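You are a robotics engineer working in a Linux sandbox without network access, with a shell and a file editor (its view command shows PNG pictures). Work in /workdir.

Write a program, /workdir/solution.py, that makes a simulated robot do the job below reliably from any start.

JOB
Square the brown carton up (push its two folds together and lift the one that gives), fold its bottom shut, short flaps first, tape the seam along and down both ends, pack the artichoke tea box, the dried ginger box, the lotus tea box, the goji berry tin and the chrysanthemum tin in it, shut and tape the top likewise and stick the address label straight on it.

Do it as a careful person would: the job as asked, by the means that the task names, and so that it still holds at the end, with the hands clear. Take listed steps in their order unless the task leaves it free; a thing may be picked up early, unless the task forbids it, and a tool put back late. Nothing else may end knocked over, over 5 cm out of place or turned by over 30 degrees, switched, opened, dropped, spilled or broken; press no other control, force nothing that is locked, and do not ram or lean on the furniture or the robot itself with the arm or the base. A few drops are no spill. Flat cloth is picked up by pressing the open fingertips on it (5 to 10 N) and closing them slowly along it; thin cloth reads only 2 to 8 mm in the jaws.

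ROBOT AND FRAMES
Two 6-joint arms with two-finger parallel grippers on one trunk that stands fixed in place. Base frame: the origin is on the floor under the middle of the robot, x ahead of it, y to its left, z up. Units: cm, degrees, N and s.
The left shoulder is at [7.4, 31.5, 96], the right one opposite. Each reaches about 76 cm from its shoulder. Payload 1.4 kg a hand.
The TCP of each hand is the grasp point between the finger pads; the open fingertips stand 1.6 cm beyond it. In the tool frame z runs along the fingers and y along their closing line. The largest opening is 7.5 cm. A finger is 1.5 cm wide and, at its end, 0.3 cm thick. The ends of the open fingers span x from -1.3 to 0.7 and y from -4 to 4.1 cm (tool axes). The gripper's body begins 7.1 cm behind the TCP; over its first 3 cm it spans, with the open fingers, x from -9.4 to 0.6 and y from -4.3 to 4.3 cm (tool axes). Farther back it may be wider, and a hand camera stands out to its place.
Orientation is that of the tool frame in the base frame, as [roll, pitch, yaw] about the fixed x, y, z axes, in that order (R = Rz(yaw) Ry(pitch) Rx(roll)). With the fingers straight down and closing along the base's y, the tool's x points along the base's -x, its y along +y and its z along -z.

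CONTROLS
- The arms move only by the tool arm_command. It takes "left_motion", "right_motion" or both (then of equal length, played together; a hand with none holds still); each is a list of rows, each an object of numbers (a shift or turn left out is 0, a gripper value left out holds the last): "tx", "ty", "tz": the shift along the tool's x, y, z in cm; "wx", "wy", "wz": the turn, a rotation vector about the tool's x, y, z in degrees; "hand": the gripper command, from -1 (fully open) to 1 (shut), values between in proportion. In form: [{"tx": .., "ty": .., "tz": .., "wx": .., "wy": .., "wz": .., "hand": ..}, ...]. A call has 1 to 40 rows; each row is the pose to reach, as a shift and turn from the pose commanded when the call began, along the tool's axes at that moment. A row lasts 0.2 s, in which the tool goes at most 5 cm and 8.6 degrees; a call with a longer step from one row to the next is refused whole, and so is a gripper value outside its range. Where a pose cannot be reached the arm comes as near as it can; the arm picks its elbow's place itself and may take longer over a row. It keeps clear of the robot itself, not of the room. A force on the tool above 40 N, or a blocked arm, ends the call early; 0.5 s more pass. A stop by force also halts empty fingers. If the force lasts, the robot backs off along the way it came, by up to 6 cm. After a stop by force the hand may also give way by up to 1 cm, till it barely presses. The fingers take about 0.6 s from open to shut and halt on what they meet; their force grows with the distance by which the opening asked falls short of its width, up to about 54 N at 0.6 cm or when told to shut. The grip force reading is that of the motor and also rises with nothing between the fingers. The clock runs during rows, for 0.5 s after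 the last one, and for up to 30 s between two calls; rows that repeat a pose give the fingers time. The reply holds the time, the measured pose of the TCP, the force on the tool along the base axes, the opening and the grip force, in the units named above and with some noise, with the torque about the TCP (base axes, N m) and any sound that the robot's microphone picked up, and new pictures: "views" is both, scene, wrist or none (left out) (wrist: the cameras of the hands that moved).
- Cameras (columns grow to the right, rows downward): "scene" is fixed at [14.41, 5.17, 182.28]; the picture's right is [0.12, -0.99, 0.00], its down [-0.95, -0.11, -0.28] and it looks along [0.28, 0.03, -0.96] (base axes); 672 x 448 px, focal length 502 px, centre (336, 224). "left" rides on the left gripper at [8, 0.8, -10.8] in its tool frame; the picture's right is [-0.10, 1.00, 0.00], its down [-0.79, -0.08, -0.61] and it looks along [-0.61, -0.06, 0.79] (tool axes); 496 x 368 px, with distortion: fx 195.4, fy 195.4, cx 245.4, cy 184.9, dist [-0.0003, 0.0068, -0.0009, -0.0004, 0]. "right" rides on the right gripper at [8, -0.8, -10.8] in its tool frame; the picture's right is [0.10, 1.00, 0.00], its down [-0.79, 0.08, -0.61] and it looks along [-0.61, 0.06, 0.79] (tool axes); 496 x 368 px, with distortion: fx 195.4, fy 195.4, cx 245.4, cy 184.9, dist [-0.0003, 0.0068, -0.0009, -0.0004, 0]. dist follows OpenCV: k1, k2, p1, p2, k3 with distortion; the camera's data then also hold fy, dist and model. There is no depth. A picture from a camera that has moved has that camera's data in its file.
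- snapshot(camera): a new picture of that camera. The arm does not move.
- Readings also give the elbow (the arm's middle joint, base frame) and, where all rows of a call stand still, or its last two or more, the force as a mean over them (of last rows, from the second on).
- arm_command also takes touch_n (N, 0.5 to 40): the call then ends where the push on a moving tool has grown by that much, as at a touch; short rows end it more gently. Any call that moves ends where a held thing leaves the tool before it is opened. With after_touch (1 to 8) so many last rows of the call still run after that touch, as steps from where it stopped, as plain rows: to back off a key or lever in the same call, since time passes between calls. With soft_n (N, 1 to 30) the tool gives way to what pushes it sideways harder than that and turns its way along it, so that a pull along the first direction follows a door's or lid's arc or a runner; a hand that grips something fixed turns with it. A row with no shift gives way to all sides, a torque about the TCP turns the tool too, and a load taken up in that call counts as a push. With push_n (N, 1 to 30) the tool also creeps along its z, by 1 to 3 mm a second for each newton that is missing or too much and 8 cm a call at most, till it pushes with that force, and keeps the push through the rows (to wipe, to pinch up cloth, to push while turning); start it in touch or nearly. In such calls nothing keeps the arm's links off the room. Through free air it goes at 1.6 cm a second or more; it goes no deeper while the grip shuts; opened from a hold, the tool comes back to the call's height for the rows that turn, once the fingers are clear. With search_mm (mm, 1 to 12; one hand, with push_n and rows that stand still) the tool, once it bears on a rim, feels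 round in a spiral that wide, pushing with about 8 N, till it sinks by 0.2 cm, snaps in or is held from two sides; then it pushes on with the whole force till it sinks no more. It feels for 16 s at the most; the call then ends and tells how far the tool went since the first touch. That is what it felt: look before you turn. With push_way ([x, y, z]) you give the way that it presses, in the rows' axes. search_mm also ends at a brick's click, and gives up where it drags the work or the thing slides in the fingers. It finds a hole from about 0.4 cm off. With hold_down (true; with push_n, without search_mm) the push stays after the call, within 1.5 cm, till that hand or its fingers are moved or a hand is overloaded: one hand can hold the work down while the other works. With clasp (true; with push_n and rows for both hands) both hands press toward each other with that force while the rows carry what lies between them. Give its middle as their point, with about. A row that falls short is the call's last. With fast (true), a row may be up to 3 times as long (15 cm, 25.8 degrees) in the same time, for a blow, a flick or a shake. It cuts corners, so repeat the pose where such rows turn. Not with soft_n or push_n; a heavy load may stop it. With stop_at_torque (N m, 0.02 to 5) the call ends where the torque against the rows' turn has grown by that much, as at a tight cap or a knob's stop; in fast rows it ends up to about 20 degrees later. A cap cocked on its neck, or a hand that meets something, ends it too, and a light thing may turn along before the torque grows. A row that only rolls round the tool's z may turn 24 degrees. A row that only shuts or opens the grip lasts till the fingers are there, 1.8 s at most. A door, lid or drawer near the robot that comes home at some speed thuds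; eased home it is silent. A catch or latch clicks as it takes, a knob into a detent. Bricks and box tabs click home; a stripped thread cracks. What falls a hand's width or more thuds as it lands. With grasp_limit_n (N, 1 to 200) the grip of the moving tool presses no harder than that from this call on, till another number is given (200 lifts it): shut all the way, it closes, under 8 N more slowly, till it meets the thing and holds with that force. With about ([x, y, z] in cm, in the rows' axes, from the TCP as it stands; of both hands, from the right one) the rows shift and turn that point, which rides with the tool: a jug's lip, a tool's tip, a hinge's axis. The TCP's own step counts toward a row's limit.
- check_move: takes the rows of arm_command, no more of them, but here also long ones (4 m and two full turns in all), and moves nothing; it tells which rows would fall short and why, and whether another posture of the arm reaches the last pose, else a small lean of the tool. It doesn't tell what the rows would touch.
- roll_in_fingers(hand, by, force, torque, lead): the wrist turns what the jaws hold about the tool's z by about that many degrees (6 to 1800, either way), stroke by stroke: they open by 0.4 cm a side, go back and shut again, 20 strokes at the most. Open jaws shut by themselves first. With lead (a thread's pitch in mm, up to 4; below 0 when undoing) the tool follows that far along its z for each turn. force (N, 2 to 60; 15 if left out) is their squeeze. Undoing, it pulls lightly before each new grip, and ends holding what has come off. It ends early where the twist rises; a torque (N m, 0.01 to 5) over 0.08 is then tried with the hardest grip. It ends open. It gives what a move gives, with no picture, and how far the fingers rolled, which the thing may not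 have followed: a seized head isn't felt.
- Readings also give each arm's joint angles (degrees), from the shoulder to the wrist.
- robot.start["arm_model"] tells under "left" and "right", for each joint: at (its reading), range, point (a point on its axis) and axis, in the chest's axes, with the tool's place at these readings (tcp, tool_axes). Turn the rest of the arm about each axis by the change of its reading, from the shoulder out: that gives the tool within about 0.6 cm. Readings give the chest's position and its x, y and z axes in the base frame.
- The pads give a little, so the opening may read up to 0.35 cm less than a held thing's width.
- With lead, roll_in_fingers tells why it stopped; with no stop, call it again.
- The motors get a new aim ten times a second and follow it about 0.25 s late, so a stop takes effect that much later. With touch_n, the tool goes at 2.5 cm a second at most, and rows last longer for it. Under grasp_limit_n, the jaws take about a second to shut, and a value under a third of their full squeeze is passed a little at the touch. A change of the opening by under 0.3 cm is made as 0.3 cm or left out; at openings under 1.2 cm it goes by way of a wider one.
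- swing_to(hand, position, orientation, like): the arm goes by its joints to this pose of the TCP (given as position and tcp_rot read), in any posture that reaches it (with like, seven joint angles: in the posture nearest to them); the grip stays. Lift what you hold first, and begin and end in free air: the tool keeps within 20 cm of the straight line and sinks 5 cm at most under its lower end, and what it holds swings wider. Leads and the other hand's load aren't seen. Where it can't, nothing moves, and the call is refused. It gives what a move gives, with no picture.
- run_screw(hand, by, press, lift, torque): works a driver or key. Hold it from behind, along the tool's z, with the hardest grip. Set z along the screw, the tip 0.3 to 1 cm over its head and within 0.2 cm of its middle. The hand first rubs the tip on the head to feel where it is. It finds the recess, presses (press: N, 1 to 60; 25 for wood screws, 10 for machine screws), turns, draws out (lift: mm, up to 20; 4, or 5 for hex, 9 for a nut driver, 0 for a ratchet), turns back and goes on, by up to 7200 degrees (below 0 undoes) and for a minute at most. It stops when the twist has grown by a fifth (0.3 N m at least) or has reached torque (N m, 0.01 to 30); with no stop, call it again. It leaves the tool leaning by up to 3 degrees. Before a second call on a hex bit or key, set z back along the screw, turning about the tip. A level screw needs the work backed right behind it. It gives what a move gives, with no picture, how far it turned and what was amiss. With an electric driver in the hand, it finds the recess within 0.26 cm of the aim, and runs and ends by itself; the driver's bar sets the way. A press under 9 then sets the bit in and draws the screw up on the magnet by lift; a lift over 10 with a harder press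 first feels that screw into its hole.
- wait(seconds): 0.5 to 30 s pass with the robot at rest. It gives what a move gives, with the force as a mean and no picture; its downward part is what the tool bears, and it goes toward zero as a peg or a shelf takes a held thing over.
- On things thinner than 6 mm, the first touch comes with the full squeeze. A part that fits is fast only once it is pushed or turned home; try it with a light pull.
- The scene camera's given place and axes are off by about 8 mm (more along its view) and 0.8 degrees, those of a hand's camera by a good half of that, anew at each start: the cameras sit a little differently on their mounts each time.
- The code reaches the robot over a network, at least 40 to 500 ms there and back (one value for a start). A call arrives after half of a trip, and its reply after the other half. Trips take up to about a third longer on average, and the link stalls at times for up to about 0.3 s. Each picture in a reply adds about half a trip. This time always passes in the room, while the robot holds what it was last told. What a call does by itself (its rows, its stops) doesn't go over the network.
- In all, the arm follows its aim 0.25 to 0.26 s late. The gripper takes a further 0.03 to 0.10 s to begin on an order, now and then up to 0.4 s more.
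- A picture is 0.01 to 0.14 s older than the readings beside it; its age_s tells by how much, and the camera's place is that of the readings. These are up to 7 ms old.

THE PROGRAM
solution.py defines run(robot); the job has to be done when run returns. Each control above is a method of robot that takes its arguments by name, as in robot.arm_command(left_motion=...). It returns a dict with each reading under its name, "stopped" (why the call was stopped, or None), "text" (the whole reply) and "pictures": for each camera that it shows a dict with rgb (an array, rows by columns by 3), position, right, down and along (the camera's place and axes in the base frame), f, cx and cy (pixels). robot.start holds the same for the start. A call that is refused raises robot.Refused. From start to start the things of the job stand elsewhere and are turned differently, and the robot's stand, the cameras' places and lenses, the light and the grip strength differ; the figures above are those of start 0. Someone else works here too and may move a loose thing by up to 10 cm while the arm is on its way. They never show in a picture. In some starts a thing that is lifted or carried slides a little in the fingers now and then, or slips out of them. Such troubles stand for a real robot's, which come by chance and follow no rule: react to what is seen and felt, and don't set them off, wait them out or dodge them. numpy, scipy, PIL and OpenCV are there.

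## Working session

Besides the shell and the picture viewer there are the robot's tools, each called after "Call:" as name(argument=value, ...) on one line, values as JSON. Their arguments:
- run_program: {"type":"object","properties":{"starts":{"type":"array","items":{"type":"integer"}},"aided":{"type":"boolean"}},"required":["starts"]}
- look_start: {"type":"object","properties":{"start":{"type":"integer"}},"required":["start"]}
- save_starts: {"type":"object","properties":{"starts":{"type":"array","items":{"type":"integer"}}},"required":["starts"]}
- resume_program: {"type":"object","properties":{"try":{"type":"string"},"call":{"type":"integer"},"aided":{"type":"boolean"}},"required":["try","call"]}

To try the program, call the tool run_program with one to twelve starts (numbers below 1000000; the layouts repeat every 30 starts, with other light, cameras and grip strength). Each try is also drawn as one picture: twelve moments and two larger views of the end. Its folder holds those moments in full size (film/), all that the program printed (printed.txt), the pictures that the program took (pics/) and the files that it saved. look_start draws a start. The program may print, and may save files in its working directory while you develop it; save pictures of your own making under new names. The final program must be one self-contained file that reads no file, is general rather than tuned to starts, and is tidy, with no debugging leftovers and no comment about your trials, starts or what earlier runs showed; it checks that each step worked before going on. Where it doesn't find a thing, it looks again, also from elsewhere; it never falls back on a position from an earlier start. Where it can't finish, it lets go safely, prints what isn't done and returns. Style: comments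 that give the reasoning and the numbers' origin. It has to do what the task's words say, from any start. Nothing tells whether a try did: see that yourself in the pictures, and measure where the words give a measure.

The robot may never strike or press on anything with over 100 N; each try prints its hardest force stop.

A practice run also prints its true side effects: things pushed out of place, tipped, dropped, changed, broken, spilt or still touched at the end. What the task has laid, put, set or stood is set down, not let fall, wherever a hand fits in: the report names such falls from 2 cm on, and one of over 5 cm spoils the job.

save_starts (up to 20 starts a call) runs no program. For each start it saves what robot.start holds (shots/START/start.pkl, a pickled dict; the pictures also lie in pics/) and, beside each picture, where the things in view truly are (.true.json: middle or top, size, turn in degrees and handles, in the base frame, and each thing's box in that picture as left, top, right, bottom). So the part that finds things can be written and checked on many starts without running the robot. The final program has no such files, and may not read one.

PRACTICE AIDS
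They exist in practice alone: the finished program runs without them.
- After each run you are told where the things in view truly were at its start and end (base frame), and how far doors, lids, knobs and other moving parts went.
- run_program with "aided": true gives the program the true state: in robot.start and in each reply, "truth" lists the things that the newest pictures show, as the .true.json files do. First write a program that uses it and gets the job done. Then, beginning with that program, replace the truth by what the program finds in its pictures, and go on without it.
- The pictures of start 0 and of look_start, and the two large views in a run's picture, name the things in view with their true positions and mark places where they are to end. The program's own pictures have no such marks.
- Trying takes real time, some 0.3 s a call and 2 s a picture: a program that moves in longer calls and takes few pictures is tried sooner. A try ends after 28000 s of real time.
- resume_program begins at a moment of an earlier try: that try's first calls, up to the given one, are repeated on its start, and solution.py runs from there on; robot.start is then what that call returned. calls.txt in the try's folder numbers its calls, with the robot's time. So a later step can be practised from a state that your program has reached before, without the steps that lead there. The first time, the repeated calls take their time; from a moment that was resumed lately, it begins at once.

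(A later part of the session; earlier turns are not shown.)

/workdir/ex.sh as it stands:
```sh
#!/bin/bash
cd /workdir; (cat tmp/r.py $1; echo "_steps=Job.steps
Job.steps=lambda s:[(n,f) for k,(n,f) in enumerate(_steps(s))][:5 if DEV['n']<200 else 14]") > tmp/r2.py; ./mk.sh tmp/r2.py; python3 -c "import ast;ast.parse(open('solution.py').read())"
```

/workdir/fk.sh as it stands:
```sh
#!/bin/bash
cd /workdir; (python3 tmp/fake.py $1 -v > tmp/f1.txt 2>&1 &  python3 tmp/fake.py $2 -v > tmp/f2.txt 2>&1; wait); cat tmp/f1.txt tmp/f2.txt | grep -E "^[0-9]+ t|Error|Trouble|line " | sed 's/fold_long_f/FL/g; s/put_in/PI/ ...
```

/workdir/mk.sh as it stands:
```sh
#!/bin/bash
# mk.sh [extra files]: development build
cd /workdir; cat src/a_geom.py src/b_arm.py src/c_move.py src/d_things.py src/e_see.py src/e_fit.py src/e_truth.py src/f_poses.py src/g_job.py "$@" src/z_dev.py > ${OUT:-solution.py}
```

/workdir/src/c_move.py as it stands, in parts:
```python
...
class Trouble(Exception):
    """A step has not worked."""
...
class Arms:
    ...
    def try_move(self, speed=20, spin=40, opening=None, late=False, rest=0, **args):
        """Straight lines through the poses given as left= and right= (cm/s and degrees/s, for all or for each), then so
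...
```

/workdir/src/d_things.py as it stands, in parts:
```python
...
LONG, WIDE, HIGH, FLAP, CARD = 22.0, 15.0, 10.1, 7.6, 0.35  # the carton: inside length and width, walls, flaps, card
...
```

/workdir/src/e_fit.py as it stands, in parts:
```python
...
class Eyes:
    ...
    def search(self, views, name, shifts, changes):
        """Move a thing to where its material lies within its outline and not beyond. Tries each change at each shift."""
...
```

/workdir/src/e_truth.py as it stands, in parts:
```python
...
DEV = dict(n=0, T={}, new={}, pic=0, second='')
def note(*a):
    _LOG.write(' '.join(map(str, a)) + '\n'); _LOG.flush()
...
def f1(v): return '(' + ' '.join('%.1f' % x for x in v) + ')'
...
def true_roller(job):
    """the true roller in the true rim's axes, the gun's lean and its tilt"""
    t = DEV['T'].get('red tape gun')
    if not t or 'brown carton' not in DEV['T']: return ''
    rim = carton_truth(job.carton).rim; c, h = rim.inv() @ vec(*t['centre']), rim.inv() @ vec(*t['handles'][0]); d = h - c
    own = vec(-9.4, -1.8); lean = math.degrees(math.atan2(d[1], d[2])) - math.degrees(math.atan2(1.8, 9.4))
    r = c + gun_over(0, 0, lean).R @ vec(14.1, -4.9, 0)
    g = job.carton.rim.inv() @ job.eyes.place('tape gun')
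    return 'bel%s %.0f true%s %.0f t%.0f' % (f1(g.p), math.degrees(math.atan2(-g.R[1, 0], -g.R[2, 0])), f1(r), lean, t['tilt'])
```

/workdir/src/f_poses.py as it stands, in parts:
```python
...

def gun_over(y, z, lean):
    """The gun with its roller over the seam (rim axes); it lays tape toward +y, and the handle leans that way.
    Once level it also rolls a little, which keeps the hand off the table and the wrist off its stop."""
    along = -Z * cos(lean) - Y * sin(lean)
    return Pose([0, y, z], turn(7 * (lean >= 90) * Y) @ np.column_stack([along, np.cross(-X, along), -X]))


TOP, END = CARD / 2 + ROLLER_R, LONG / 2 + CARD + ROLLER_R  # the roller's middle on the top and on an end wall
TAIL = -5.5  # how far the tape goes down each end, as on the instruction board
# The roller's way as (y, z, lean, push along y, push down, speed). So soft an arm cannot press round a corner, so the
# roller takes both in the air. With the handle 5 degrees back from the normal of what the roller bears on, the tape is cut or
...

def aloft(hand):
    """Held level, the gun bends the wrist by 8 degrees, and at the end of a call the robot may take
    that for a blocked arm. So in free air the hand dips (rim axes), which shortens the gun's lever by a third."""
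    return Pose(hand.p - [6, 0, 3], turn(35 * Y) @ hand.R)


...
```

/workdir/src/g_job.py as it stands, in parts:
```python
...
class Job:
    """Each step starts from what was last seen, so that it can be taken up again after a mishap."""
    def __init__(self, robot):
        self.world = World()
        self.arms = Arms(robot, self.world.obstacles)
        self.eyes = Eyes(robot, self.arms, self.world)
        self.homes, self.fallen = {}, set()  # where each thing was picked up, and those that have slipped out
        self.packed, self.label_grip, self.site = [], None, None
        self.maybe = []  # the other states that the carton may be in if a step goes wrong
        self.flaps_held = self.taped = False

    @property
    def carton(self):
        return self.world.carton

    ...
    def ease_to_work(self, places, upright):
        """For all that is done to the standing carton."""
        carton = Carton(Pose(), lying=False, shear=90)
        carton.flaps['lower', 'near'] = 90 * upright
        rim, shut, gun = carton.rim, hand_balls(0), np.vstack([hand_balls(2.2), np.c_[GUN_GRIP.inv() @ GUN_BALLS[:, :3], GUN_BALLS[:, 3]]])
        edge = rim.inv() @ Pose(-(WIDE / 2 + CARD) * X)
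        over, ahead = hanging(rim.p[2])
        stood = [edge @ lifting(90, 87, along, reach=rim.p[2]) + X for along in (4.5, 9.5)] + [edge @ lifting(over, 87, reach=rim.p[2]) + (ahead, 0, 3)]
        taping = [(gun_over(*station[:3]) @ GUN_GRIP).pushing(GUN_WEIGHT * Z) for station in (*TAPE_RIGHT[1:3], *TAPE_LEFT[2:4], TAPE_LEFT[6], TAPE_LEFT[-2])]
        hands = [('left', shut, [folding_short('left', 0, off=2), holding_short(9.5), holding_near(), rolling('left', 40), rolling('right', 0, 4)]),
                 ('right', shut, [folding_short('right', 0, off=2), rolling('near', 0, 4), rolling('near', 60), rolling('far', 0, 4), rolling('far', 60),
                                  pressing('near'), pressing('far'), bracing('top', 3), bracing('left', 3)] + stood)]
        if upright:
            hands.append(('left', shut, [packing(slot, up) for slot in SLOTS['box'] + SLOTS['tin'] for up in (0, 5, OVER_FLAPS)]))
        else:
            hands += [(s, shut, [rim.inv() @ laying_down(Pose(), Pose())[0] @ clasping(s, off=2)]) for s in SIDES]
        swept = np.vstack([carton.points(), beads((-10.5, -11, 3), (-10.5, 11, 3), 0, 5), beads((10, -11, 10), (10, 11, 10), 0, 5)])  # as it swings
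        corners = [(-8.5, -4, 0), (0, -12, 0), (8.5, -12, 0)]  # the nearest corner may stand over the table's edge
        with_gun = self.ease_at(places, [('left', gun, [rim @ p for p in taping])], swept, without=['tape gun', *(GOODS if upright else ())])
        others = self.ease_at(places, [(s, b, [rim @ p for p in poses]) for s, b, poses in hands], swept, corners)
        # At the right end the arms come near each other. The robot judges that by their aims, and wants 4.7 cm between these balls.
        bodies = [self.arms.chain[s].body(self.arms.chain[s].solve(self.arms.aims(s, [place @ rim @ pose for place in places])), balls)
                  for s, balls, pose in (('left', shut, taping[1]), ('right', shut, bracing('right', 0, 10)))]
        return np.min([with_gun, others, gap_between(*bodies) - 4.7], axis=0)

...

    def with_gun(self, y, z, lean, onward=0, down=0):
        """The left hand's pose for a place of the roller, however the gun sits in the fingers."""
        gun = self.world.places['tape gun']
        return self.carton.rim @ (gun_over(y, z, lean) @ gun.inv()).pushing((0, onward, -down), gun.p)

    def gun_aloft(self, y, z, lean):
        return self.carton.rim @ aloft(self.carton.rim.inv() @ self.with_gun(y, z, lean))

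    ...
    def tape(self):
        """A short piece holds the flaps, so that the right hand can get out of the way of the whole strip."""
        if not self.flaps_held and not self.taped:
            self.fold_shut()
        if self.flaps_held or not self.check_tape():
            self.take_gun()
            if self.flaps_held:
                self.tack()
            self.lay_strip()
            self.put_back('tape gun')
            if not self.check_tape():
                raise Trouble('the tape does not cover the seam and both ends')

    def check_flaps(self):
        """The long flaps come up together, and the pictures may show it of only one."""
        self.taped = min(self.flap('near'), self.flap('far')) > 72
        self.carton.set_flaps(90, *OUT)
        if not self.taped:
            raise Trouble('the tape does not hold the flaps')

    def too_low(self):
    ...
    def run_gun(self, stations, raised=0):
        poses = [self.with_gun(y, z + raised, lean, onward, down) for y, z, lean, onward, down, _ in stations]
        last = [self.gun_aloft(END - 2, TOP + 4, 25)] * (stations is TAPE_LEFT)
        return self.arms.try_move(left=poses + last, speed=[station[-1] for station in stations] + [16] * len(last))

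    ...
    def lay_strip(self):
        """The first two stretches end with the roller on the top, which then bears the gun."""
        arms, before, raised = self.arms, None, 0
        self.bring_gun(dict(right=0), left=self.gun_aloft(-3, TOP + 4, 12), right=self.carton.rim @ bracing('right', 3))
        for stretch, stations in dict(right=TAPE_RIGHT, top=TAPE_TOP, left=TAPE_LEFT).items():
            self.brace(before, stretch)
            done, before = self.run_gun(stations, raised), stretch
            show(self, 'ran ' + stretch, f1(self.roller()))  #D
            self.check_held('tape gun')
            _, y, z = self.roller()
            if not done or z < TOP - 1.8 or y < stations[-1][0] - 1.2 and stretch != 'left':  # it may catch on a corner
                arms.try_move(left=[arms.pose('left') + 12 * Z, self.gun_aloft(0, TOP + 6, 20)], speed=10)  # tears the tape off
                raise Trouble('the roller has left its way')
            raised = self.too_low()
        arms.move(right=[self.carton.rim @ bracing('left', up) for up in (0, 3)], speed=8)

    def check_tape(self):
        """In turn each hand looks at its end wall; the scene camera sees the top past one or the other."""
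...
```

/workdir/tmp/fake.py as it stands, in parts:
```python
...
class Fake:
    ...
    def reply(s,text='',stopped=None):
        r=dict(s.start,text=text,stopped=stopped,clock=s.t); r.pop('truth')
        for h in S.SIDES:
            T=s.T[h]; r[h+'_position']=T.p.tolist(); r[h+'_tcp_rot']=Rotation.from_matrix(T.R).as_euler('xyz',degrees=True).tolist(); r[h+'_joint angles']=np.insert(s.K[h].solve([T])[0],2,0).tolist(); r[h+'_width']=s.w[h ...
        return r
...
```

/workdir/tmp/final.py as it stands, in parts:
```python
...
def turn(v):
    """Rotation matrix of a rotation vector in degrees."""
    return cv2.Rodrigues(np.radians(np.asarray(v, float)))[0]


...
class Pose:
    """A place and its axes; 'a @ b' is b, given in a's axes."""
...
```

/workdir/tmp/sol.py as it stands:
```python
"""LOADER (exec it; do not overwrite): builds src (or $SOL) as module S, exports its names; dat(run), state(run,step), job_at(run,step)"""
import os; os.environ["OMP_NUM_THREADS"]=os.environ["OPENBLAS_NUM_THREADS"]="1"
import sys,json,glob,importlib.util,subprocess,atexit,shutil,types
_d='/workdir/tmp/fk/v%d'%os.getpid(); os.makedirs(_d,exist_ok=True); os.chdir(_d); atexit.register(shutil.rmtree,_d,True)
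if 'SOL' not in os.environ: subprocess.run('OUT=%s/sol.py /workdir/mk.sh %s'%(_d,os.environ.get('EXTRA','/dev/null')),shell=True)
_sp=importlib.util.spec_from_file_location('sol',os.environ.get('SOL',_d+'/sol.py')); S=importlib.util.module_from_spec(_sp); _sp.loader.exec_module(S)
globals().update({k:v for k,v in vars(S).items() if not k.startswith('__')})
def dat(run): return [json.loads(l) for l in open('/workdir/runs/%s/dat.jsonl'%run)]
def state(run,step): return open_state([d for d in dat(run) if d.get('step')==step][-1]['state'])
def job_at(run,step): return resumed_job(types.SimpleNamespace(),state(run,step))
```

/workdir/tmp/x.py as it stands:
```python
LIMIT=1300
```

```bash
cd /workdir && python3 - <<'E'
import re
p='src/f_poses.py'; s=open(p).read()
s=s.replace('''def gun_over(y, z, lean):''','''def gun_over(x, y, z, lean):''').replace('''return Pose([0, y, z], turn(7 * (lean >= 90) * Y)''','''return Pose([x, y, z], turn(7 * (lean >= 90) * Y)''')
a=s.index("# The roller's way as"); b=s.index("\n\ndef aloft")
s=s[:a]+'''# The roller's way as (x, y, z, lean, push along y, push down, speed). So soft an arm cannot press round a corner, so the
# roller takes both in the air. It leans over the right corner as far as its side plate allows and lies level for the left end.
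# The tape takes only within 1.2 cm of the seam's line, and the push on the left end bends the arm sideways by 0.9: hence x.
TAPE_RIGHT = [(0.3, -LONG / 2, TOP + 2.5, 12, 0, 0, 16), (0.3, -END - 2, TOP + 1.5, 8, 0, 0, 10), (0.3, -END - 2, TAIL + 1, 8, 0, 0, 12),
              (0.3, -END, TAIL + 1, 8, 0, 0, 3), (0.3, -END, TAIL + 1, 8, 5.5, 0, 4), (0.3, -END, -0.8, 8, 5.5, 0, 4),
              (0.3, 0.6 - END, TOP + 1.2, 8, 0, 0, 5), (0.3, -10.4, TOP + 1, 10, 0, 0, 6), (0.3, -10, TOP, 10, 0, 6, 5)]
TAPE_TOP = [(0.2, -5, TOP, 12, 1, 6, 5), (0.1, 2, TOP, 22, 1, 6, 6), (0, 5, TOP, 36, 1, 6, 8), (0, 8, TOP, 52, 0.5, 6, 8)]
TAPE_LEFT = [(0.2, 9, TOP, 68, 0, 5, 8), (0.4, 10, TOP, 78, 0, 0, 8), (0.8, END + 1.2, TOP, 90, 0, 0, 8), (0.9, END + 1.2, -1.6, 94, 0, 0, 8),
             (0.9, END, -1.6, 94, -6.5, 0, 5), (0.9, END, TAIL + 0.4, 92, -6.5, 1.5, 4), (0.9, END, TAIL + 0.2, 92, -6.5, 1.5, 0.5),
             (0.9, END + 2, TAIL + 0.7, 90, 0, 0, 8), (0, END + 3, 7, 45, 0, 0, 16)]
SIDESTEPS = (0, 0.7, -0.7)  # if the tape has not taken, the next strip runs a little to one side, then to the other
'''+s[b:]
open(p,'w').write(s)
p='src/g_job.py'; s=open(p).read()
s=s.replace("gun_over(*station[:3])","gun_over(*station[:4])")
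s=s.replace('''    def with_gun(self, y, z, lean, onward=0, down=0):''','''    def with_gun(self, y, z, lean, onward=0, down=0, x=0):''')
s=s.replace('''        gun = self.world.places['tape gun']
        return self.carton.rim @ (gun_over(y, z, lean) @''','''        gun, x = self.world.places['tape gun'], x + SIDESTEPS[self.bad_strips % len(SIDESTEPS)]
        return self.carton.rim @ (gun_over(x, y, z, lean) @''')
s=s.replace("poses = [self.with_gun(y, z + raised, lean, onward, down) for y, z, lean, onward, down, _ in stations]","poses = [self.with_gun(y, z + raised, lean, onward, down, x) for x, y, z, lean, onward, down, _ in stations]")
s=s.replace("y < stations[-1][0] - 1.2","y < stations[-1][1] - 1.2")
s=s.replace('''            if not self.check_tape():
                raise Trouble('the tape does not cover the seam and both ends')
''','''            if not self.check_tape():
                self.bad_strips += 1
                raise Trouble('the tape does not cover the seam and both ends')
        self.bad_strips = 0
''')
s=s.replace('''        if not self.taped:
            raise Trouble('the tape does not hold the flaps')''','''        if not self.taped:
            self.bad_strips += 1
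            raise Trouble('the tape does not hold the flaps')''')
s=s.replace('''        self.flaps_held = self.taped = False

    @property''','''        self.flaps_held = self.taped = False
        self.bad_strips = 0

    @property''')
open(p,'w').write(s)
p='src/e_truth.py'; s=open(p).read()
s=s.replace("gun_over(0, 0, lean)","gun_over(0, 0, 0, lean)")
open(p,'w').write(s)
E
grep -n "gun_over\|TAPE_" src/*.py | cut -c1-170
cat > tmp/e1.py <<'E'
def heard(self):
    m = re.search(r'heard: ([^\n]*)', self.arms.reply['text']); return ''.join(w.strip()[0] for w in m[1].split(',')) if m else '-'
_run_gun = Job.run_gun
def run_gun(self, stations, raised=0):
    groups = ((0,1,2,3),(4,),(5,6),(7,8)) if stations is TAPE_LEFT else ((0,1,2),(3,4),(5,),(6,7,8)) if stations is TAPE_RIGHT else ((0,),(1,),(2,3))
    for ks in groups:
        S = [stations[k] for k in ks]
        ok = self.arms.try_move(left=[self.with_gun(y, z + raised, lean, onward, down, x) for x, y, z, lean, onward, down, speed in S], speed=[s[-1] for s in S])
        note(DEV['n'], 'st%d' % ks[-1], f1(S[-1][:3]), true_roller(self), ok, heard(self))
    return stations is not TAPE_LEFT or self.arms.try_move(left=self.gun_aloft(END - 2, TOP + 4, 25), speed=16)
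Job.run_gun = run_gun
ATTEMPTS = 1
E
./mk.sh tmp/x.py; ./fk.sh 7:9 19:21 220
```

```text
src/e_truth.py:73:    r = c + gun_over(0, 0, 0, lean).R @ vec(14.1, -4.9, 0)
src/f_poses.py:100:def gun_over(x, y, z, lean):
src/f_poses.py:112:TAPE_RIGHT = [(0.3, -LONG / 2, TOP + 2.5, 12, 0, 0, 16), (0.3, -END - 2, TOP + 1.5, 8, 0, 0, 10), (0.3, -END - 2, TAIL + 1, 8, 0, 0, 12),
src/f_poses.py:115:TAPE_TOP = [(0.2, -5, TOP, 12, 1, 6, 5), (0.1, 2, TOP, 22, 1, 6, 6), (0, 5, TOP, 36, 1, 6, 8), (0, 8, TOP, 52, 0.5, 6, 8)]
src/f_poses.py:116:TAPE_LEFT = [(0.2, 9, TOP, 68, 0, 5, 8), (0.4, 10, TOP, 78, 0, 0, 8), (0.8, END + 1.2, TOP, 90, 0, 0, 8), (0.9, END + 1.2, -1.6, 94, 0, 0, 8),
src/g_job.py:395:        taping = [(gun_over(*station[:4]) @ GUN_GRIP).pushing(GUN_WEIGHT * Z) for station in (*TAPE_RIGHT[1:3], *TAPE_LEFT[2:4], TAPE_LEFT[6], TAPE_LEFT[
src/g_job.py:687:        return self.carton.rim @ (gun_over(x, y, z, lean) @ gun.inv()).pushing((0, onward, -down), gun.p)
src/g_job.py:746:        last = [self.gun_aloft(END - 2, TOP + 4, 25)] * (stations is TAPE_LEFT)
src/g_job.py:758:        for stretch, stations in dict(right=TAPE_RIGHT, top=TAPE_TOP, left=TAPE_LEFT).items():
7 t728 E 0.2 0.7 0.8 1.0 1.4 0.8 1.0 G 4.2, 4.9 0.7 2.0 1.0 2.2 1.6 4.2, 4.9 2.6 approachT:r.24x84x5=0.2 PF:l.11x11x6=-0.1 PF:r.24x84x5=0.2 PF:r.11x8x0=-0.4 PF:r.12x12x8=-0.7 overbend:l.11x11x6=-0.1 overbend:l.5x5x4=0.1 
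8 t744 E 2.9 3.0 0.8 1.0 1.9 0.8 1.0 G 4.4, 6.0 0.5 1.8 1.0 1.9 1.8 4.4, 6.0 5.9 run_gun:arms=0.9 brace:arms=0.9 reach_for:l.11x11x6=0.0 approachT:l.j4=3.8 reach_forT:l.j4=3.8 PI:l.5x5x4=-0.4 stick_label:arms=2.3
19 t729 E 2.7 3.0 0.8 1.0 1.8 0.8 1.0 G 4.7, 6.2 0.8 1.7 1.0 2.0 1.7 4.7, 6.2 2.9 run_gun:arms=0.9 brace:arms=0.9 reach_for:l.11x11x6=0.3 reach_for:l.8x5x4=0.4 approachT:l.j4=3.8 PI:l.5x5x4=-0.3 stick_label:arms=2.3
20 t745 E 2.1 1.8 0.8 1.0 1.9 0.8 1.0 G 5.2, 5.4 0.7 2.0 0.9 2.1 1.5 5.2, 5.4 5.1 run_gun:arms=0.9 brace:arms=0.9 reach_for:l.11x11x6=0.2 reach_for:l.8x5x4=0.4 reach_forT:l.j4=3.7 approachT:l.j4=3.8 PI:l.5x5x4=-0.3 stick
```

```bash
cd /workdir && grep -n "arms" tmp/fake.py | head -20; ./ex.sh tmp/e1.py; grep -l "keeps clear\|near the robot\|itself" runs/03[5-9]*/log.txt | head; grep -h ">>" runs/039*/log.txt | cut -c1-110 | sed -E 's/[0-9.]+//g' | sort | uniq -c | sort -rn | head -20
```

```text
16:    def __init__(s,robot,arms,world):
17:        s.arms,s.world,s.seen=arms,world,{}; s.T={t['name']:t for t in robot.start['truth']}
18:        s.mount={h:arms.read[h].inv()@S.View(h,robot.start['pictures'][h]).read for h in S.SIDES}
25:    def look_at_carton(s,*a,**k): s.arms.robot.t+=2; return True
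63:            Q=s.K[h].solve(P); B[h]=s.K[h].body(Q,np.vstack([S.hand_balls(s.w[h]),s.job.arms.held[h]]))
71:        W['arms']=(S.gap_between(B['left'],B['right']).min(),3)
    271    >>   head pan, tilt: [, ]
     30    >>   heard: rip
     28    >>   heard: rip, rip, rip, rip
     21    >>   heard: rip, rip, rip
     18    >>   heard: snap
     18    >>   heard: rip, rip, snap
     16    >>   left hand out of reach, approached as far as the arm can: row  (row : the arm can't take that pos
     13    >>   heard: rip, rip
      4    >>  stopped in row  (left hand): the held thing left the tool; the commanded pose is now the measured o
      3    >>   heard: rip, rip, snap, rip, snap
      3    >>   heard: rip, rip, rip, snap, rip, snap
      2    >>   left hand out of reach, approached as far as the arm can: row  (row : joint  at its end ( is at
      2    >>   heard: snap, rip, snap, rip, snap
      2    >>   heard: rip, snap, rip, snap
      2    >>   heard: rip, snap
      2    >>   head pan, tilt: [, ] heard: rip, rip, snap
      2    >>   head pan, tilt: [, ] heard: rip, rip, rip, rip
      2    >>   head pan, tilt: [, ] heard: rip, rip, rip
      2    >>   head pan, tilt: [, ] heard: rip
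      1    >>  stopped in row  (left hand): the arm was blocked; the commanded pose is now the measured one heard
```

Call:
resume_program(try="039_start104", call=128, aided=true)

```text
start 104: the program ran to its end; ended at 382 s after 56 calls; force stops 0; side effects: none; picture: runs/053_start104/film.png
truly, at the start (base frame, cm): brown carton middle [41.4, 4.5, 74.2], turned -88.0 degrees; artichoke tea box middle [65.0, 36.5, 76.8], turned -90.0 degrees; brown carton inside top [36.9, 4.4, 81.8], turned -88.0 degrees; dried ginger box middle [57.6, 36.5, 76.8], turned -90.0 degrees; lotus tea box middle [50.2, 36.5, 76.8], turned -90.0 degrees; goji berry tin middle [62.8, 25.7, 76.8], turned -90.0 degrees; chrysanthemum tin middle [52.8, 25.7, 76.8], turned -90.0 degrees; address label middle [55.2, -31.3, 81.5], turned -78.0 degrees; red tape gun middle [39.3, 34.0, 76.9], turned -90.0 degrees; brown carton back bottom flap middle [33.1, -10.8, 75.1], turned to 0.0 degrees (shut 90.0, open 0.0); brown carton front bottom flap middle [32.5, 4.2, 74.2], turned to 0.0 degrees (shut 90.0, open 0.0); brown carton left bottom flap middle [32.8, 7.7, 74.8], turned to 0.0 degrees (shut 90.0, open 0.0); brown carton back wall middle [42.0, -10.4, 75.1], turned to 178.0 degrees (shut 90.0, open 0.0); brown carton left wall middle [41.3, 8.0, 74.8], turned to 2.0 degrees (shut 90.0, open 0.0); herb order board middle [57.8, 31.5, 74.4], turned -90.0 degrees; brown carton back top flap middle [50.8, -10.1, 75.1], turned to 0.0 degrees (shut 90.0, open 0.0)
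truly, at the end (base frame, cm): brown carton middle [40.9, 5.0, 86.6], turned -130.0 degrees; artichoke tea box middle [65.0, 36.5, 76.8], turned -90.0 degrees; brown carton inside top [46.8, 0.1, 91.1], turned -130.0 degrees; dried ginger box middle [57.6, 36.5, 76.8], turned -90.0 degrees; lotus tea box middle [50.2, 36.5, 76.8], turned -90.0 degrees; goji berry tin middle [62.8, 25.7, 76.8], turned -90.0 degrees; chrysanthemum tin middle [52.8, 25.7, 76.8], turned -90.0 degrees; address label middle [55.2, -31.3, 81.5], turned -78.0 degrees; brown carton left wall middle [53.8, 8.5, 86.6], turned to 88.0 degrees (shut 90.0, open 0.0); brown carton left top flap middle [53.8, 8.5, 78.2], turned to 1.2 degrees (shut 90.0, open 0.0); herb order board middle [57.8, 31.5, 74.4], turned -90.0 degrees; brown carton left bottom flap middle [51.3, 5.7, 91.3], turned to 90.0 degrees (shut 90.0, open 0.0); brown carton front bottom flap middle [43.9, 2.6, 91.7], turned to 90.3 degrees (shut 90.0, open 0.0); brown carton back bottom flap middle [49.5, -2.7, 91.7], turned to 90.3 degrees (shut 90.0, open 0.0); orange baby t-shirt middle [80.0, 38.7, 77.2], its own corners (two of the hem, then the upper outer ends) [[74.8, 35.3, 74.2], [78.5, 37.3, 74.2], [88.1, 33.7, 74.6], [76.3, 47.7, 74.1]], the middle of its top edge [88.0, 43.5, 74.7], 25% lying open; brown carton back wall middle [52.4, -5.2, 86.6], turned to 92.0 degrees (shut 90.0, open 0.0)
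truly, parts that move: brown carton back bottom flap turns from 90 (shut) to 0 (open) degrees: 0 at the start, 0 to 90.3 on the way, 90.3 at the end; brown carton front bottom flap turns from 90 (shut) to 0 (open) degrees: 0 at the start, 0 to 90.3 on the way, 90.3 at the end; brown carton left bottom flap turns from 90 (shut) to 0 (open) degrees: 0 at the start, 0 to 90 on the way, 90 at the end; brown carton back wall turns from 90 (shut) to 0 (open) degrees: 178 at the start, 92 to 178 on the way, 92 at the end; brown carton left wall turns from 90 (shut) to 0 (open) degrees: 2 at the start, 2 to 88 on the way, 88 at the end; brown carton back top flap turns from 90 (shut) to 0 (open) degrees: 0 at the start, 0 to 0.1 on the way, 0.1 at the end; brown carton right bottom flap turns from 90 (shut) to 0 (open) degrees: 90 at the start, 90 to 90 on the way, 90 at the end; brown carton right wall turns from 90 (shut) to 0 (open) degrees: 88 at the start, 88 to 88 on the way, 88 at the end
```

```bash
cd /workdir && grep -E "st[0-9]|TROUBLE|tape |tail|>>" runs/053_start104/log.txt | cut -c1-150; python3 tmp/k3.py 053_start104
```

```text
132  see tape g q0.94/212  (34.8 19.2 76.9 -91.4) D(-0.4 0.7 0.0 1.4)
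133 round |l(0.1 0.1 0.3) w4.98 |r(0.2 0.3 0.4) w3.19 D(-0.5 1.0 2.5) t90  tape gun
135  see tape g q0.85/174 1/3 (34.7 19.2 76.9 -91.6) D(-0.3 0.7 0.0 1.6)
142  see tape g q0.76/132  slid(0.1 -0.1 0.2 -0.1 -0.1 0.2)
   >> 144  heard: rip, rip, snap
152  see tape g q0.73/123  slid(0.1 -0.1 0.3 -0.3 -0.2 0.4)
154 st2 (0.3 -14.6 -4.5) bel(0.8 -14.7 -3.6) 9 true(-0.4 -14.4 -3.9) 8 t91 True -
   >> 155  heard: rip
155 st4 (0.3 -12.6 -4.5) bel(0.9 -12.4 -4.1) 8 true(-0.4 -12.5 -4.3) 7 t91 True r
   >> 156  heard: rip
156 st5 (0.3 -12.6 -0.8) bel(0.5 -12.3 -1.1) 8 true(-0.2 -12.6 -1.3) 8 t90 True r
   >> 157  heard: rip
157 st8 (0.3 -10.0 1.4) bel(0.4 -10.0 1.5) 10 true(-0.3 -9.8 1.4) 9 t90 True r
   >> 159  heard: rip
159 st0 (0.2 -5.0 1.4) bel(0.4 -3.9 1.4) 11 true(-0.2 -3.6 1.5) 10 t90 True r
   >> 160  heard: rip, rip
160 st1 (0.1 2.0 1.4) bel(0.2 3.3 1.3) 20 true(-0.5 3.5 1.5) 20 t90 True rr
   >> 161  heard: rip, rip
161 st3 (0.0 8.0 1.4) bel(0.3 8.7 1.2) 50 true(-0.6 8.9 1.4) 50 t91 True rr
163 st3 (0.9 13.8 -1.6) bel(1.0 13.8 -1.6) 92 true(0.2 14.2 -1.5) 92 t85 True -
   >> 164  heard: rip
164 st4 (0.9 12.6 -1.6) bel(0.2 11.9 -1.9) 92 true(-0.2 12.7 -1.9) 92 t85 True r
   >> 165  heard: rip
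165 st6 (0.9 12.6 -5.3) bel(0.4 11.9 -5.8) 90 true(-0.2 12.8 -5.6) 90 t85 True r
   >> 166  heard: snap
166 st8 (0.0 15.6 7.0) bel(0.3 16.3 6.9) 44 true(-0.7 16.7 7.1) 44 t91 True s
175  see tape g q0.96/212  (35.0 19.3 76.9 -89.4) D(-0.4 0.8 0.0 1.4)
  tail right 999999999990000
  tail left 555555556551000
tape 8887777777688877767777 555555 999998
053_start104
166 top(-0.5 8.8) r(-0.7 12.6 -1.9 y-2.1)  r(-0.5 12.7 -5.6 y-2.0)
```

Call:
resume_program(try="039_start98", call=404, aided=true)

```text
start 98: the program ran to its end; ended at 745 s after 56 calls; force stops 0; side effects: none; picture: runs/054_start98/film.png
truly, at the start (base frame, cm): brown carton middle [46.8, 6.0, 74.2], turned -90.0 degrees; artichoke tea box middle [65.0, 36.5, 76.8], turned -90.0 degrees; brown carton inside top [42.3, 6.0, 81.8], turned -90.0 degrees; dried ginger box middle [57.6, 36.5, 76.8], turned -90.0 degrees; lotus tea box middle [50.2, 36.5, 76.8], turned -90.0 degrees; goji berry tin middle [62.8, 25.7, 76.8], turned -90.0 degrees; chrysanthemum tin middle [52.8, 25.7, 76.8], turned -90.0 degrees; address label middle [56.0, -27.0, 81.5], turned -74.0 degrees; brown carton right bottom flap middle [38.3, -12.5, 74.4], turned to -0.0 degrees (shut 90.0, open 0.0); label feeder middle [58.5, -26.3, 77.7], turned -74.0 degrees; brown carton back bottom flap middle [37.9, -9.0, 75.1], turned to 0.0 degrees (shut 90.0, open 0.0); brown carton right wall middle [46.8, -12.5, 74.4], turned to 2.0 degrees (shut 90.0, open 0.0); red tape gun middle [39.3, 34.0, 76.9], turned -90.0 degrees; brown carton back wall middle [46.8, -9.0, 75.1], turned to 178.0 degrees (shut 90.0, open 0.0); brown carton back top flap middle [55.7, -9.0, 75.1], turned to 0.0 degrees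 (shut 90.0, open 0.0)
truly, at the end (base frame, cm): brown carton middle [50.0, 0.9, 79.2], turned -125.0 degrees; address label middle [56.0, -27.0, 81.5], turned -74.0 degrees; brown carton left wall middle [50.1, 14.4, 79.2], turned to 89.4 degrees (shut 90.0, open 0.0); herb order board middle [57.8, 31.5, 74.4], turned -90.0 degrees; brown carton left top flap middle [47.9, 11.3, 83.9], turned to 90.0 degrees (shut 90.0, open 0.0); brown carton left bottom flap middle [47.9, 11.3, 74.5], turned to 89.7 degrees (shut 90.0, open 0.0); brown carton front top flap middle [46.9, 3.1, 84.3], turned to 90.3 degrees (shut 90.0, open 0.0); brown carton back top flap middle [40.5, 7.4, 84.3], turned to 90.3 degrees (shut 90.0, open 0.0); brown carton front bottom flap middle [46.9, 3.1, 74.2], turned to 90.0 degrees (shut 90.0, open 0.0); red tape gun middle [39.4, 33.8, 76.9], turned -89.0 degrees; orange baby t-shirt middle [80.0, 38.7, 77.2], its own corners (two of the hem, then the upper outer ends) [[74.8, 35.3, 74.2], [78.5, 37.3, 74.2], [88.1, 33.7, 74.6], [76.3, 47.7, 74.1]], the middle of its top edge [88.0, 43.5, 74.7], 25% lying open; carton leaflet middle [77.8, -2.5, 87.3], turned -90.0 degrees; brown carton back wall middle [37.3, 9.6, 79.2], turned to 90.6 degrees (shut 90.0, open 0.0); brown carton right top flap middle [39.4, -0.8, 83.9], turned to 90.0 degrees (shut 90.0, open 0.0); brown carton right wall middle [37.3, -3.9, 79.2], turned to 89.4 degrees (shut 90.0, open 0.0); label feeder middle [58.5, -26.3, 77.7], turned -74.0 degrees
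truly, parts that move: brown carton right bottom flap turns from 90 (shut) to 0 (open) degrees: -0 at the start, -0 to -0 on the way, -0 at the end; brown carton back bottom flap turns from 90 (shut) to 0 (open) degrees: 0 at the start, 0 to 90 on the way, 90 at the end; brown carton right wall turns from 90 (shut) to 0 (open) degrees: 2 at the start, 2 to 89.4 on the way, 89.4 at the end; brown carton back wall turns from 90 (shut) to 0 (open) degrees: 178 at the start, 90.6 to 178 on the way, 90.6 at the end; brown carton back top flap turns from 90 (shut) to 0 (open) degrees: 0 at the start, 0 to 90.3 on the way, 90.3 at the end; brown carton right top flap turns from 90 (shut) to 0 (open) degrees: 90 at the start, 90 to 90 on the way, 90 at the end; brown carton front top flap turns from 90 (shut) to 0 (open) degrees: 89.8 at the start, 89.8 to 90.3 on the way, 90.3 at the end; brown carton left top flap turns from 90 (shut) to 0 (open) degrees: 90 at the start, 90 to 90 on the way, 90 at the end
```

```bash
cd /workdir && grep -E "st[0-9]|TROUBLE|tape |tail" runs/054_start98/log.txt | cut -c1-150; python3 tmp/k3.py 054_start98
```

```text
408  see tape g q0.94/208  (34.7 19.5 76.9 -88.6) D(0.4 0.1 0.0 0.6)
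409 round |l(0.1 0.0 0.2) w5.00 |r(0.1 0.1 0.4) w3.20 D(0.4 0.5 0.1) t90  tape gun
411  see tape g q0.87/170  (34.7 19.5 76.9 -88.7) D(0.4 0.1 0.0 0.7)
418  see tape g q0.79/116  slid(0.2 0.0 0.3 0.1 -0.9 -0.0)
428  see tape g q0.67/97  slid(0.2 0.0 0.4 0.1 -1.3 0.3)
430 st2 (0.3 -14.6 -4.5) bel(0.7 -14.7 -3.7) 8 true(0.4 -14.4 -3.7) 7 t91 True -
431 st4 (0.3 -12.6 -4.5) bel(0.6 -12.2 -4.1) 8 true(0.4 -12.7 -4.0) 8 t91 True r
432 st5 (0.3 -12.6 -0.8) bel(0.3 -12.2 -1.1) 8 true(0.2 -12.7 -1.0) 8 t90 True r
433 st8 (0.3 -10.0 1.4) bel(-0.2 -10.0 1.2) 9 true(-0.1 -10.1 1.4) 10 t90 True r
435 st0 (0.2 -5.0 1.4) bel(0.2 -4.2 1.1) 11 true(0.1 -4.4 1.4) 11 t90 True r
436 st1 (0.1 2.0 1.4) bel(0.1 3.0 1.0) 20 true(-0.4 2.7 1.5) 21 t91 True rr
437 st3 (0.0 8.0 1.4) bel(0.3 8.9 0.8) 49 true(-0.6 8.7 1.5) 50 t91 True rr
439 st3 (0.9 13.8 -1.6) bel(0.9 13.9 -2.2) 92 true(0.2 14.0 -1.6) 93 t84 True -
440 st4 (0.9 12.6 -1.6) bel(0.1 12.0 -2.2) 93 true(-0.2 12.6 -1.8) 93 t84 True r
441 st6 (0.9 12.6 -5.3) bel(0.1 12.0 -6.1) 90 true(-0.3 12.6 -5.6) 91 t84 True rsr
442 st8 (0.0 15.6 7.0) bel(0.3 16.1 6.4) 44 true(-0.8 16.3 6.8) 44 t91 True s
451  see tape g q0.96/208  (34.3 19.6 76.9 -89.8) D(0.5 0.0 0.0 0.8)
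  tail right 898899999899998
  tail left 988777777666777
tape 7777777777777777777767 877887 899988
054_start98
442 top(-0.3 8.8) r(-0.5 12.7 -1.8 y-1.1)  rsr(-0.5 12.6 -5.6 y-1.2)
```

```bash
cd /workdir && ./mk.sh tmp/x.py && python3 -c "import ast;ast.parse(open('solution.py').read())" && rm -rf old/src_055 && cp -r src old/src_055 && tail -3 solution.py && grep -c "LIMIT=1300" solution.py
```

```text
    except Exception:
        import traceback; note(traceback.format_exc()[-1500:])
        if fake(robot): raise
1
```

Call:
run_program(starts=[123,134,133,137,142,143,144,146,147,148,389,141], aided=true)

```text
start 123: the program ran to its end; ended at 1058 s after 584 calls; force stops 0; side effects: none; picture: runs/055_start123/film.png
truly, at the start (base frame, cm): brown carton middle [41.8, 1.0, 74.2], turned -90.0 degrees; artichoke tea box middle [60.0, 31.5, 76.8], turned -90.0 degrees; brown carton inside top [37.3, 1.0, 81.8], turned -90.0 degrees; dried ginger box middle [52.6, 31.5, 76.8], turned -90.0 degrees; lotus tea box middle [45.2, 31.5, 76.8], turned -90.0 degrees; goji berry tin middle [57.8, 20.7, 76.8], turned -90.0 degrees; chrysanthemum tin middle [47.8, 20.7, 76.8], turned -90.0 degrees; address label middle [52.7, -31.5, 81.5], turned -90.0 degrees; red tape gun middle [34.3, 29.0, 76.9], turned -90.0 degrees; brown carton left bottom flap middle [33.3, 4.5, 74.8], turned to 0.0 degrees (shut 90.0, open 0.0); herb order board middle [52.8, 26.5, 74.4], turned -90.0 degrees; brown carton right bottom flap middle [33.3, -17.5, 74.4], turned to -0.0 degrees (shut 90.0, open 0.0); brown carton left wall middle [41.8, 4.5, 74.8], turned to 2.0 degrees (shut 90.0, open 0.0); label feeder middle [55.3, -31.5, 77.7], turned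 -90.0 degrees; brown carton front bottom flap middle [32.9, 1.0, 74.2], turned to 0.0 degrees (shut 90.0, open 0.0); brown carton right wall middle [41.8, -17.5, 74.4], turned to 2.0 degrees (shut 90.0, open 0.0)
truly, at the end (base frame, cm): brown carton middle [46.2, -5.4, 79.2], turned -127.0 degrees; artichoke tea box middle [41.7, 7.2, 76.7], turned -128.0 degrees; address label middle [52.7, -31.5, 81.5], turned -90.0 degrees; red tape gun middle [34.4, 29.1, 76.9], turned -88.0 degrees; brown carton right wall middle [33.5, -9.4, 79.2], turned to 92.4 degrees (shut 90.0, open 0.0); brown carton right top flap middle [35.9, -6.5, 83.9], turned to 90.0 degrees (shut 90.0, open 0.0); label feeder middle [55.3, -31.5, 77.7], turned -90.0 degrees; herb order board middle [52.8, 26.5, 74.4], turned -90.0 degrees; brown carton back top flap middle [37.4, 2.1, 85.0], turned to 79.0 degrees (shut 90.0, open 0.0); brown carton left top flap middle [44.6, 5.4, 83.9], turned to 90.0 degrees (shut 90.0, open 0.0); brown carton back wall middle [34.4, 4.4, 79.2], turned to 87.6 degrees (shut 90.0, open 0.0); brown carton front top flap middle [43.2, -3.1, 84.3], turned to 90.3 degrees (shut 90.0, open 0.0)
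truly, parts that move: brown carton left bottom flap turns from 90 (shut) to 0 (open) degrees: 0 at the start, 0 to 127.7 on the way, 89.7 at the end; brown carton right bottom flap turns from 90 (shut) to 0 (open) degrees: -0 at the start, -0 to 129.3 on the way, 89.7 at the end; brown carton left wall turns from 90 (shut) to 0 (open) degrees: 2 at the start, 2 to 117 on the way, 92.4 at the end; brown carton front bottom flap turns from 90 (shut) to 0 (open) degrees: 0 at the start, -0.2 to 90.3 on the way, 90 at the end; brown carton right wall turns from 90 (shut) to 0 (open) degrees: 2 at the start, 2 to 135 on the way, 92.4 at the end; brown carton back bottom flap turns from 90 (shut) to 0 (open) degrees: 0 at the start, -20 to 90.3 on the way, 90 at the end; brown carton back wall turns from 90 (shut) to 0 (open) degrees: 178 at the start, 45 to 178 on the way, 87.6 at the end; brown carton back top flap turns from 90 (shut) to 0 (open) degrees: 0 at the start, -0.8 to 90.3 on the way, 79 at the end

start 134: the program ran to its end; ended at 805 s after 491 calls; force stops 0; side effects: none; picture: runs/055_start134/film.png
truly, at the start (base frame, cm): brown carton middle [41.4, 4.5, 74.2], turned -88.0 degrees; artichoke tea box middle [65.0, 36.5, 76.8], turned -90.0 degrees; brown carton inside top [36.9, 4.4, 81.8], turned -88.0 degrees; dried ginger box middle [57.6, 36.5, 76.8], turned -90.0 degrees; lotus tea box middle [50.2, 36.5, 76.8], turned -90.0 degrees; goji berry tin middle [62.8, 25.7, 76.8], turned -90.0 degrees; chrysanthemum tin middle [52.8, 25.7, 76.8], turned -90.0 degrees; address label middle [55.2, -31.3, 81.5], turned -78.0 degrees; brown carton back bottom flap middle [33.1, -10.8, 75.1], turned to 0.0 degrees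 (shut 90.0, open 0.0); brown carton front bottom flap middle [32.5, 4.2, 74.2], turned to 0.0 degrees (shut 90.0, open 0.0); brown carton left bottom flap middle [32.8, 7.7, 74.8], turned to 0.0 degrees (shut 90.0, open 0.0); brown carton back wall middle [42.0, -10.4, 75.1], turned to 178.0 degrees (shut 90.0, open 0.0); red tape gun middle [39.3, 34.0, 76.9], turned -90.0 degrees; brown carton left wall middle [41.3, 8.0, 74.8], turned to 2.0 degrees (shut 90.0, open 0.0); brown carton back top flap middle [50.8, -10.1, 75.1], turned to 0.0 degrees (shut 90.0, open 0.0); brown carton front top flap middle [50.3, 4.9, 74.2], turned to 0.0 degrees (shut 90.0, open 0.0)
truly, at the end (base frame, cm): brown carton middle [49.7, -0.2, 79.2], turned -122.0 degrees; address label middle [45.9, 2.9, 84.5], turned -32.0 degrees; red tape gun middle [39.5, 34.4, 76.9], turned -89.0 degrees; brown carton back top flap middle [40.3, 6.5, 84.3], turned to 90.2 degrees (shut 90.0, open 0.0); brown carton back wall middle [37.0, 8.5, 79.2], turned to 87.8 degrees (shut 90.0, open 0.0); brown carton left top flap middle [47.2, 10.5, 83.9], turned to 90.0 degrees (shut 90.0, open 0.0); brown carton right wall middle [37.4, -5.3, 79.2], turned to 92.2 degrees (shut 90.0, open 0.0); label feeder middle [57.8, -30.7, 77.7], turned -78.0 degrees; brown carton right top flap middle [39.6, -2.2, 83.9], turned to 90.0 degrees (shut 90.0, open 0.0); brown carton left wall middle [49.3, 13.6, 79.2], turned to 92.2 degrees (shut 90.0, open 0.0); herb order board middle [57.8, 31.5, 74.4], turned -90.0 degrees; brown carton front top flap middle [46.5, 1.9, 84.3], turned to 90.3 degrees (shut 90.0, open 0.0)
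truly, parts that move: brown carton back bottom flap turns from 90 (shut) to 0 (open) degrees: 0 at the start, -20.9 to 90.3 on the way, 90 at the end; brown carton front bottom flap turns from 90 (shut) to 0 (open) degrees: 0 at the start, -0.5 to 90.3 on the way, 90 at the end; brown carton left bottom flap turns from 90 (shut) to 0 (open) degrees: 0 at the start, 0 to 127.5 on the way, 89.7 at the end; brown carton back wall turns from 90 (shut) to 0 (open) degrees: 178 at the start, 45 to 178 on the way, 87.8 at the end; brown carton left wall turns from 90 (shut) to 0 (open) degrees: 2 at the start, 2 to 100.9 on the way, 92.2 at the end; brown carton back top flap turns from 90 (shut) to 0 (open) degrees: 0 at the start, -0.8 to 90.3 on the way, 90.2 at the end; brown carton front top flap turns from 90 (shut) to 0 (open) degrees: 0 at the start, -15 to 90.3 on the way, 90.3 at the end; brown carton right bottom flap turns from 90 (shut) to 0 (open) degrees: -0 at the start, -0 to 135.5 on the way, 89.7 at the end

start 133: the program ran to its end; ended at 867 s after 502 calls; force stops 1, the hardest at 40 N; side effects: none; picture: runs/055_start133/film.png
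truly, at the start (base frame, cm): brown carton middle [31.6, 4.8, 74.2], turned -83.0 degrees; artichoke tea box middle [55.3, 35.0, 76.8], turned -91.0 degrees; brown carton inside top [27.2, 4.2, 81.8], turned -83.0 degrees; dried ginger box middle [47.9, 35.1, 76.8], turned -91.0 degrees; lotus tea box middle [40.5, 35.2, 76.8], turned -91.0 degrees; goji berry tin middle [52.9, 24.3, 76.8], turned -91.0 degrees; chrysanthemum tin middle [42.9, 24.4, 76.8], turned -91.0 degrees; address label middle [45.8, -30.6, 81.5], turned -83.0 degrees; brown carton front bottom flap middle [22.8, 3.7, 74.2], turned to 0.0 degrees (shut 90.0, open 0.0); brown carton left bottom flap middle [22.7, 7.2, 74.8], turned to 0.0 degrees (shut 90.0, open 0.0); brown carton left wall middle [31.2, 8.3, 74.8], turned to 2.0 degrees (shut 90.0, open 0.0); brown carton back bottom flap middle [24.7, -11.2, 75.1], turned to 0.0 degrees (shut 90.0, open 0.0); brown carton back wall middle [33.5, -10.1, 75.1], turned to 178.0 degrees (shut 90.0, open 0.0); brown carton left top flap middle [39.6, 9.4, 74.8], turned to 0.0 degrees (shut 90.0, open 0.0); brown carton front top flap middle [40.4, 5.9, 74.2], turned to 0.0 degrees (shut 90.0, open 0.0); brown carton back top flap middle [42.3, -8.9, 75.1], turned to 0.0 degrees (shut 90.0, open 0.0)
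truly, at the end (base frame, cm): brown carton middle [45.3, 4.4, 79.2], turned -116.0 degrees; address label middle [41.1, 6.8, 84.5], turned -25.0 degrees; red tape gun middle [29.9, 34.4, 76.9], turned -90.0 degrees; brown carton left top flap middle [41.6, 14.3, 83.9], turned to 90.0 degrees (shut 90.0, open 0.0); label feeder middle [48.4, -30.3, 77.7], turned -83.0 degrees; brown carton back top flap middle [34.8, 9.3, 84.3], turned to 90.2 degrees (shut 90.0, open 0.0); brown carton left wall middle [43.3, 17.7, 79.2], turned to 89.2 degrees (shut 90.0, open 0.0); brown carton back wall middle [31.4, 11.0, 79.2], turned to 90.8 degrees (shut 90.0, open 0.0); herb order board middle [48.2, 30.5, 74.4], turned -91.0 degrees; brown carton front top flap middle [41.9, 6.1, 84.3], turned to 90.3 degrees (shut 90.0, open 0.0); brown carton right top flap middle [35.1, 1.1, 83.9], turned to 90.0 degrees (shut 90.0, open 0.0); brown carton right wall middle [33.4, -2.3, 79.2], turned to 89.2 degrees (shut 90.0, open 0.0)
truly, parts that move: brown carton front bottom flap turns from 90 (shut) to 0 (open) degrees: 0 at the start, -0.7 to 90.3 on the way, 90 at the end; brown carton left bottom flap turns from 90 (shut) to 0 (open) degrees: 0 at the start, 0 to 126.9 on the way, 89.7 at the end; brown carton left wall turns from 90 (shut) to 0 (open) degrees: 2 at the start, 2 to 121.8 on the way, 89.2 at the end; brown carton back bottom flap turns from 90 (shut) to 0 (open) degrees: 0 at the start, -21.9 to 90.3 on the way, 90 at the end; brown carton back wall turns from 90 (shut) to 0 (open) degrees: 178 at the start, 45 to 178 on the way, 90.8 at the end; brown carton left top flap turns from 90 (shut) to 0 (open) degrees: 0 at the start, -5.5 to 128.8 on the way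, 90 at the end; brown carton front top flap turns from 90 (shut) to 0 (open) degrees: 0 at the start, -18.2 to 90.3 on the way, 90.3 at the end; brown carton back top flap turns from 90 (shut) to 0 (open) degrees: 0 at the start, -0.3 to 90.3 on the way, 90.2 at the end

start 137: the program ran to its end; ended at 1031 s after 464 calls; force stops 0; side effects: none; picture: runs/055_start137/film.png
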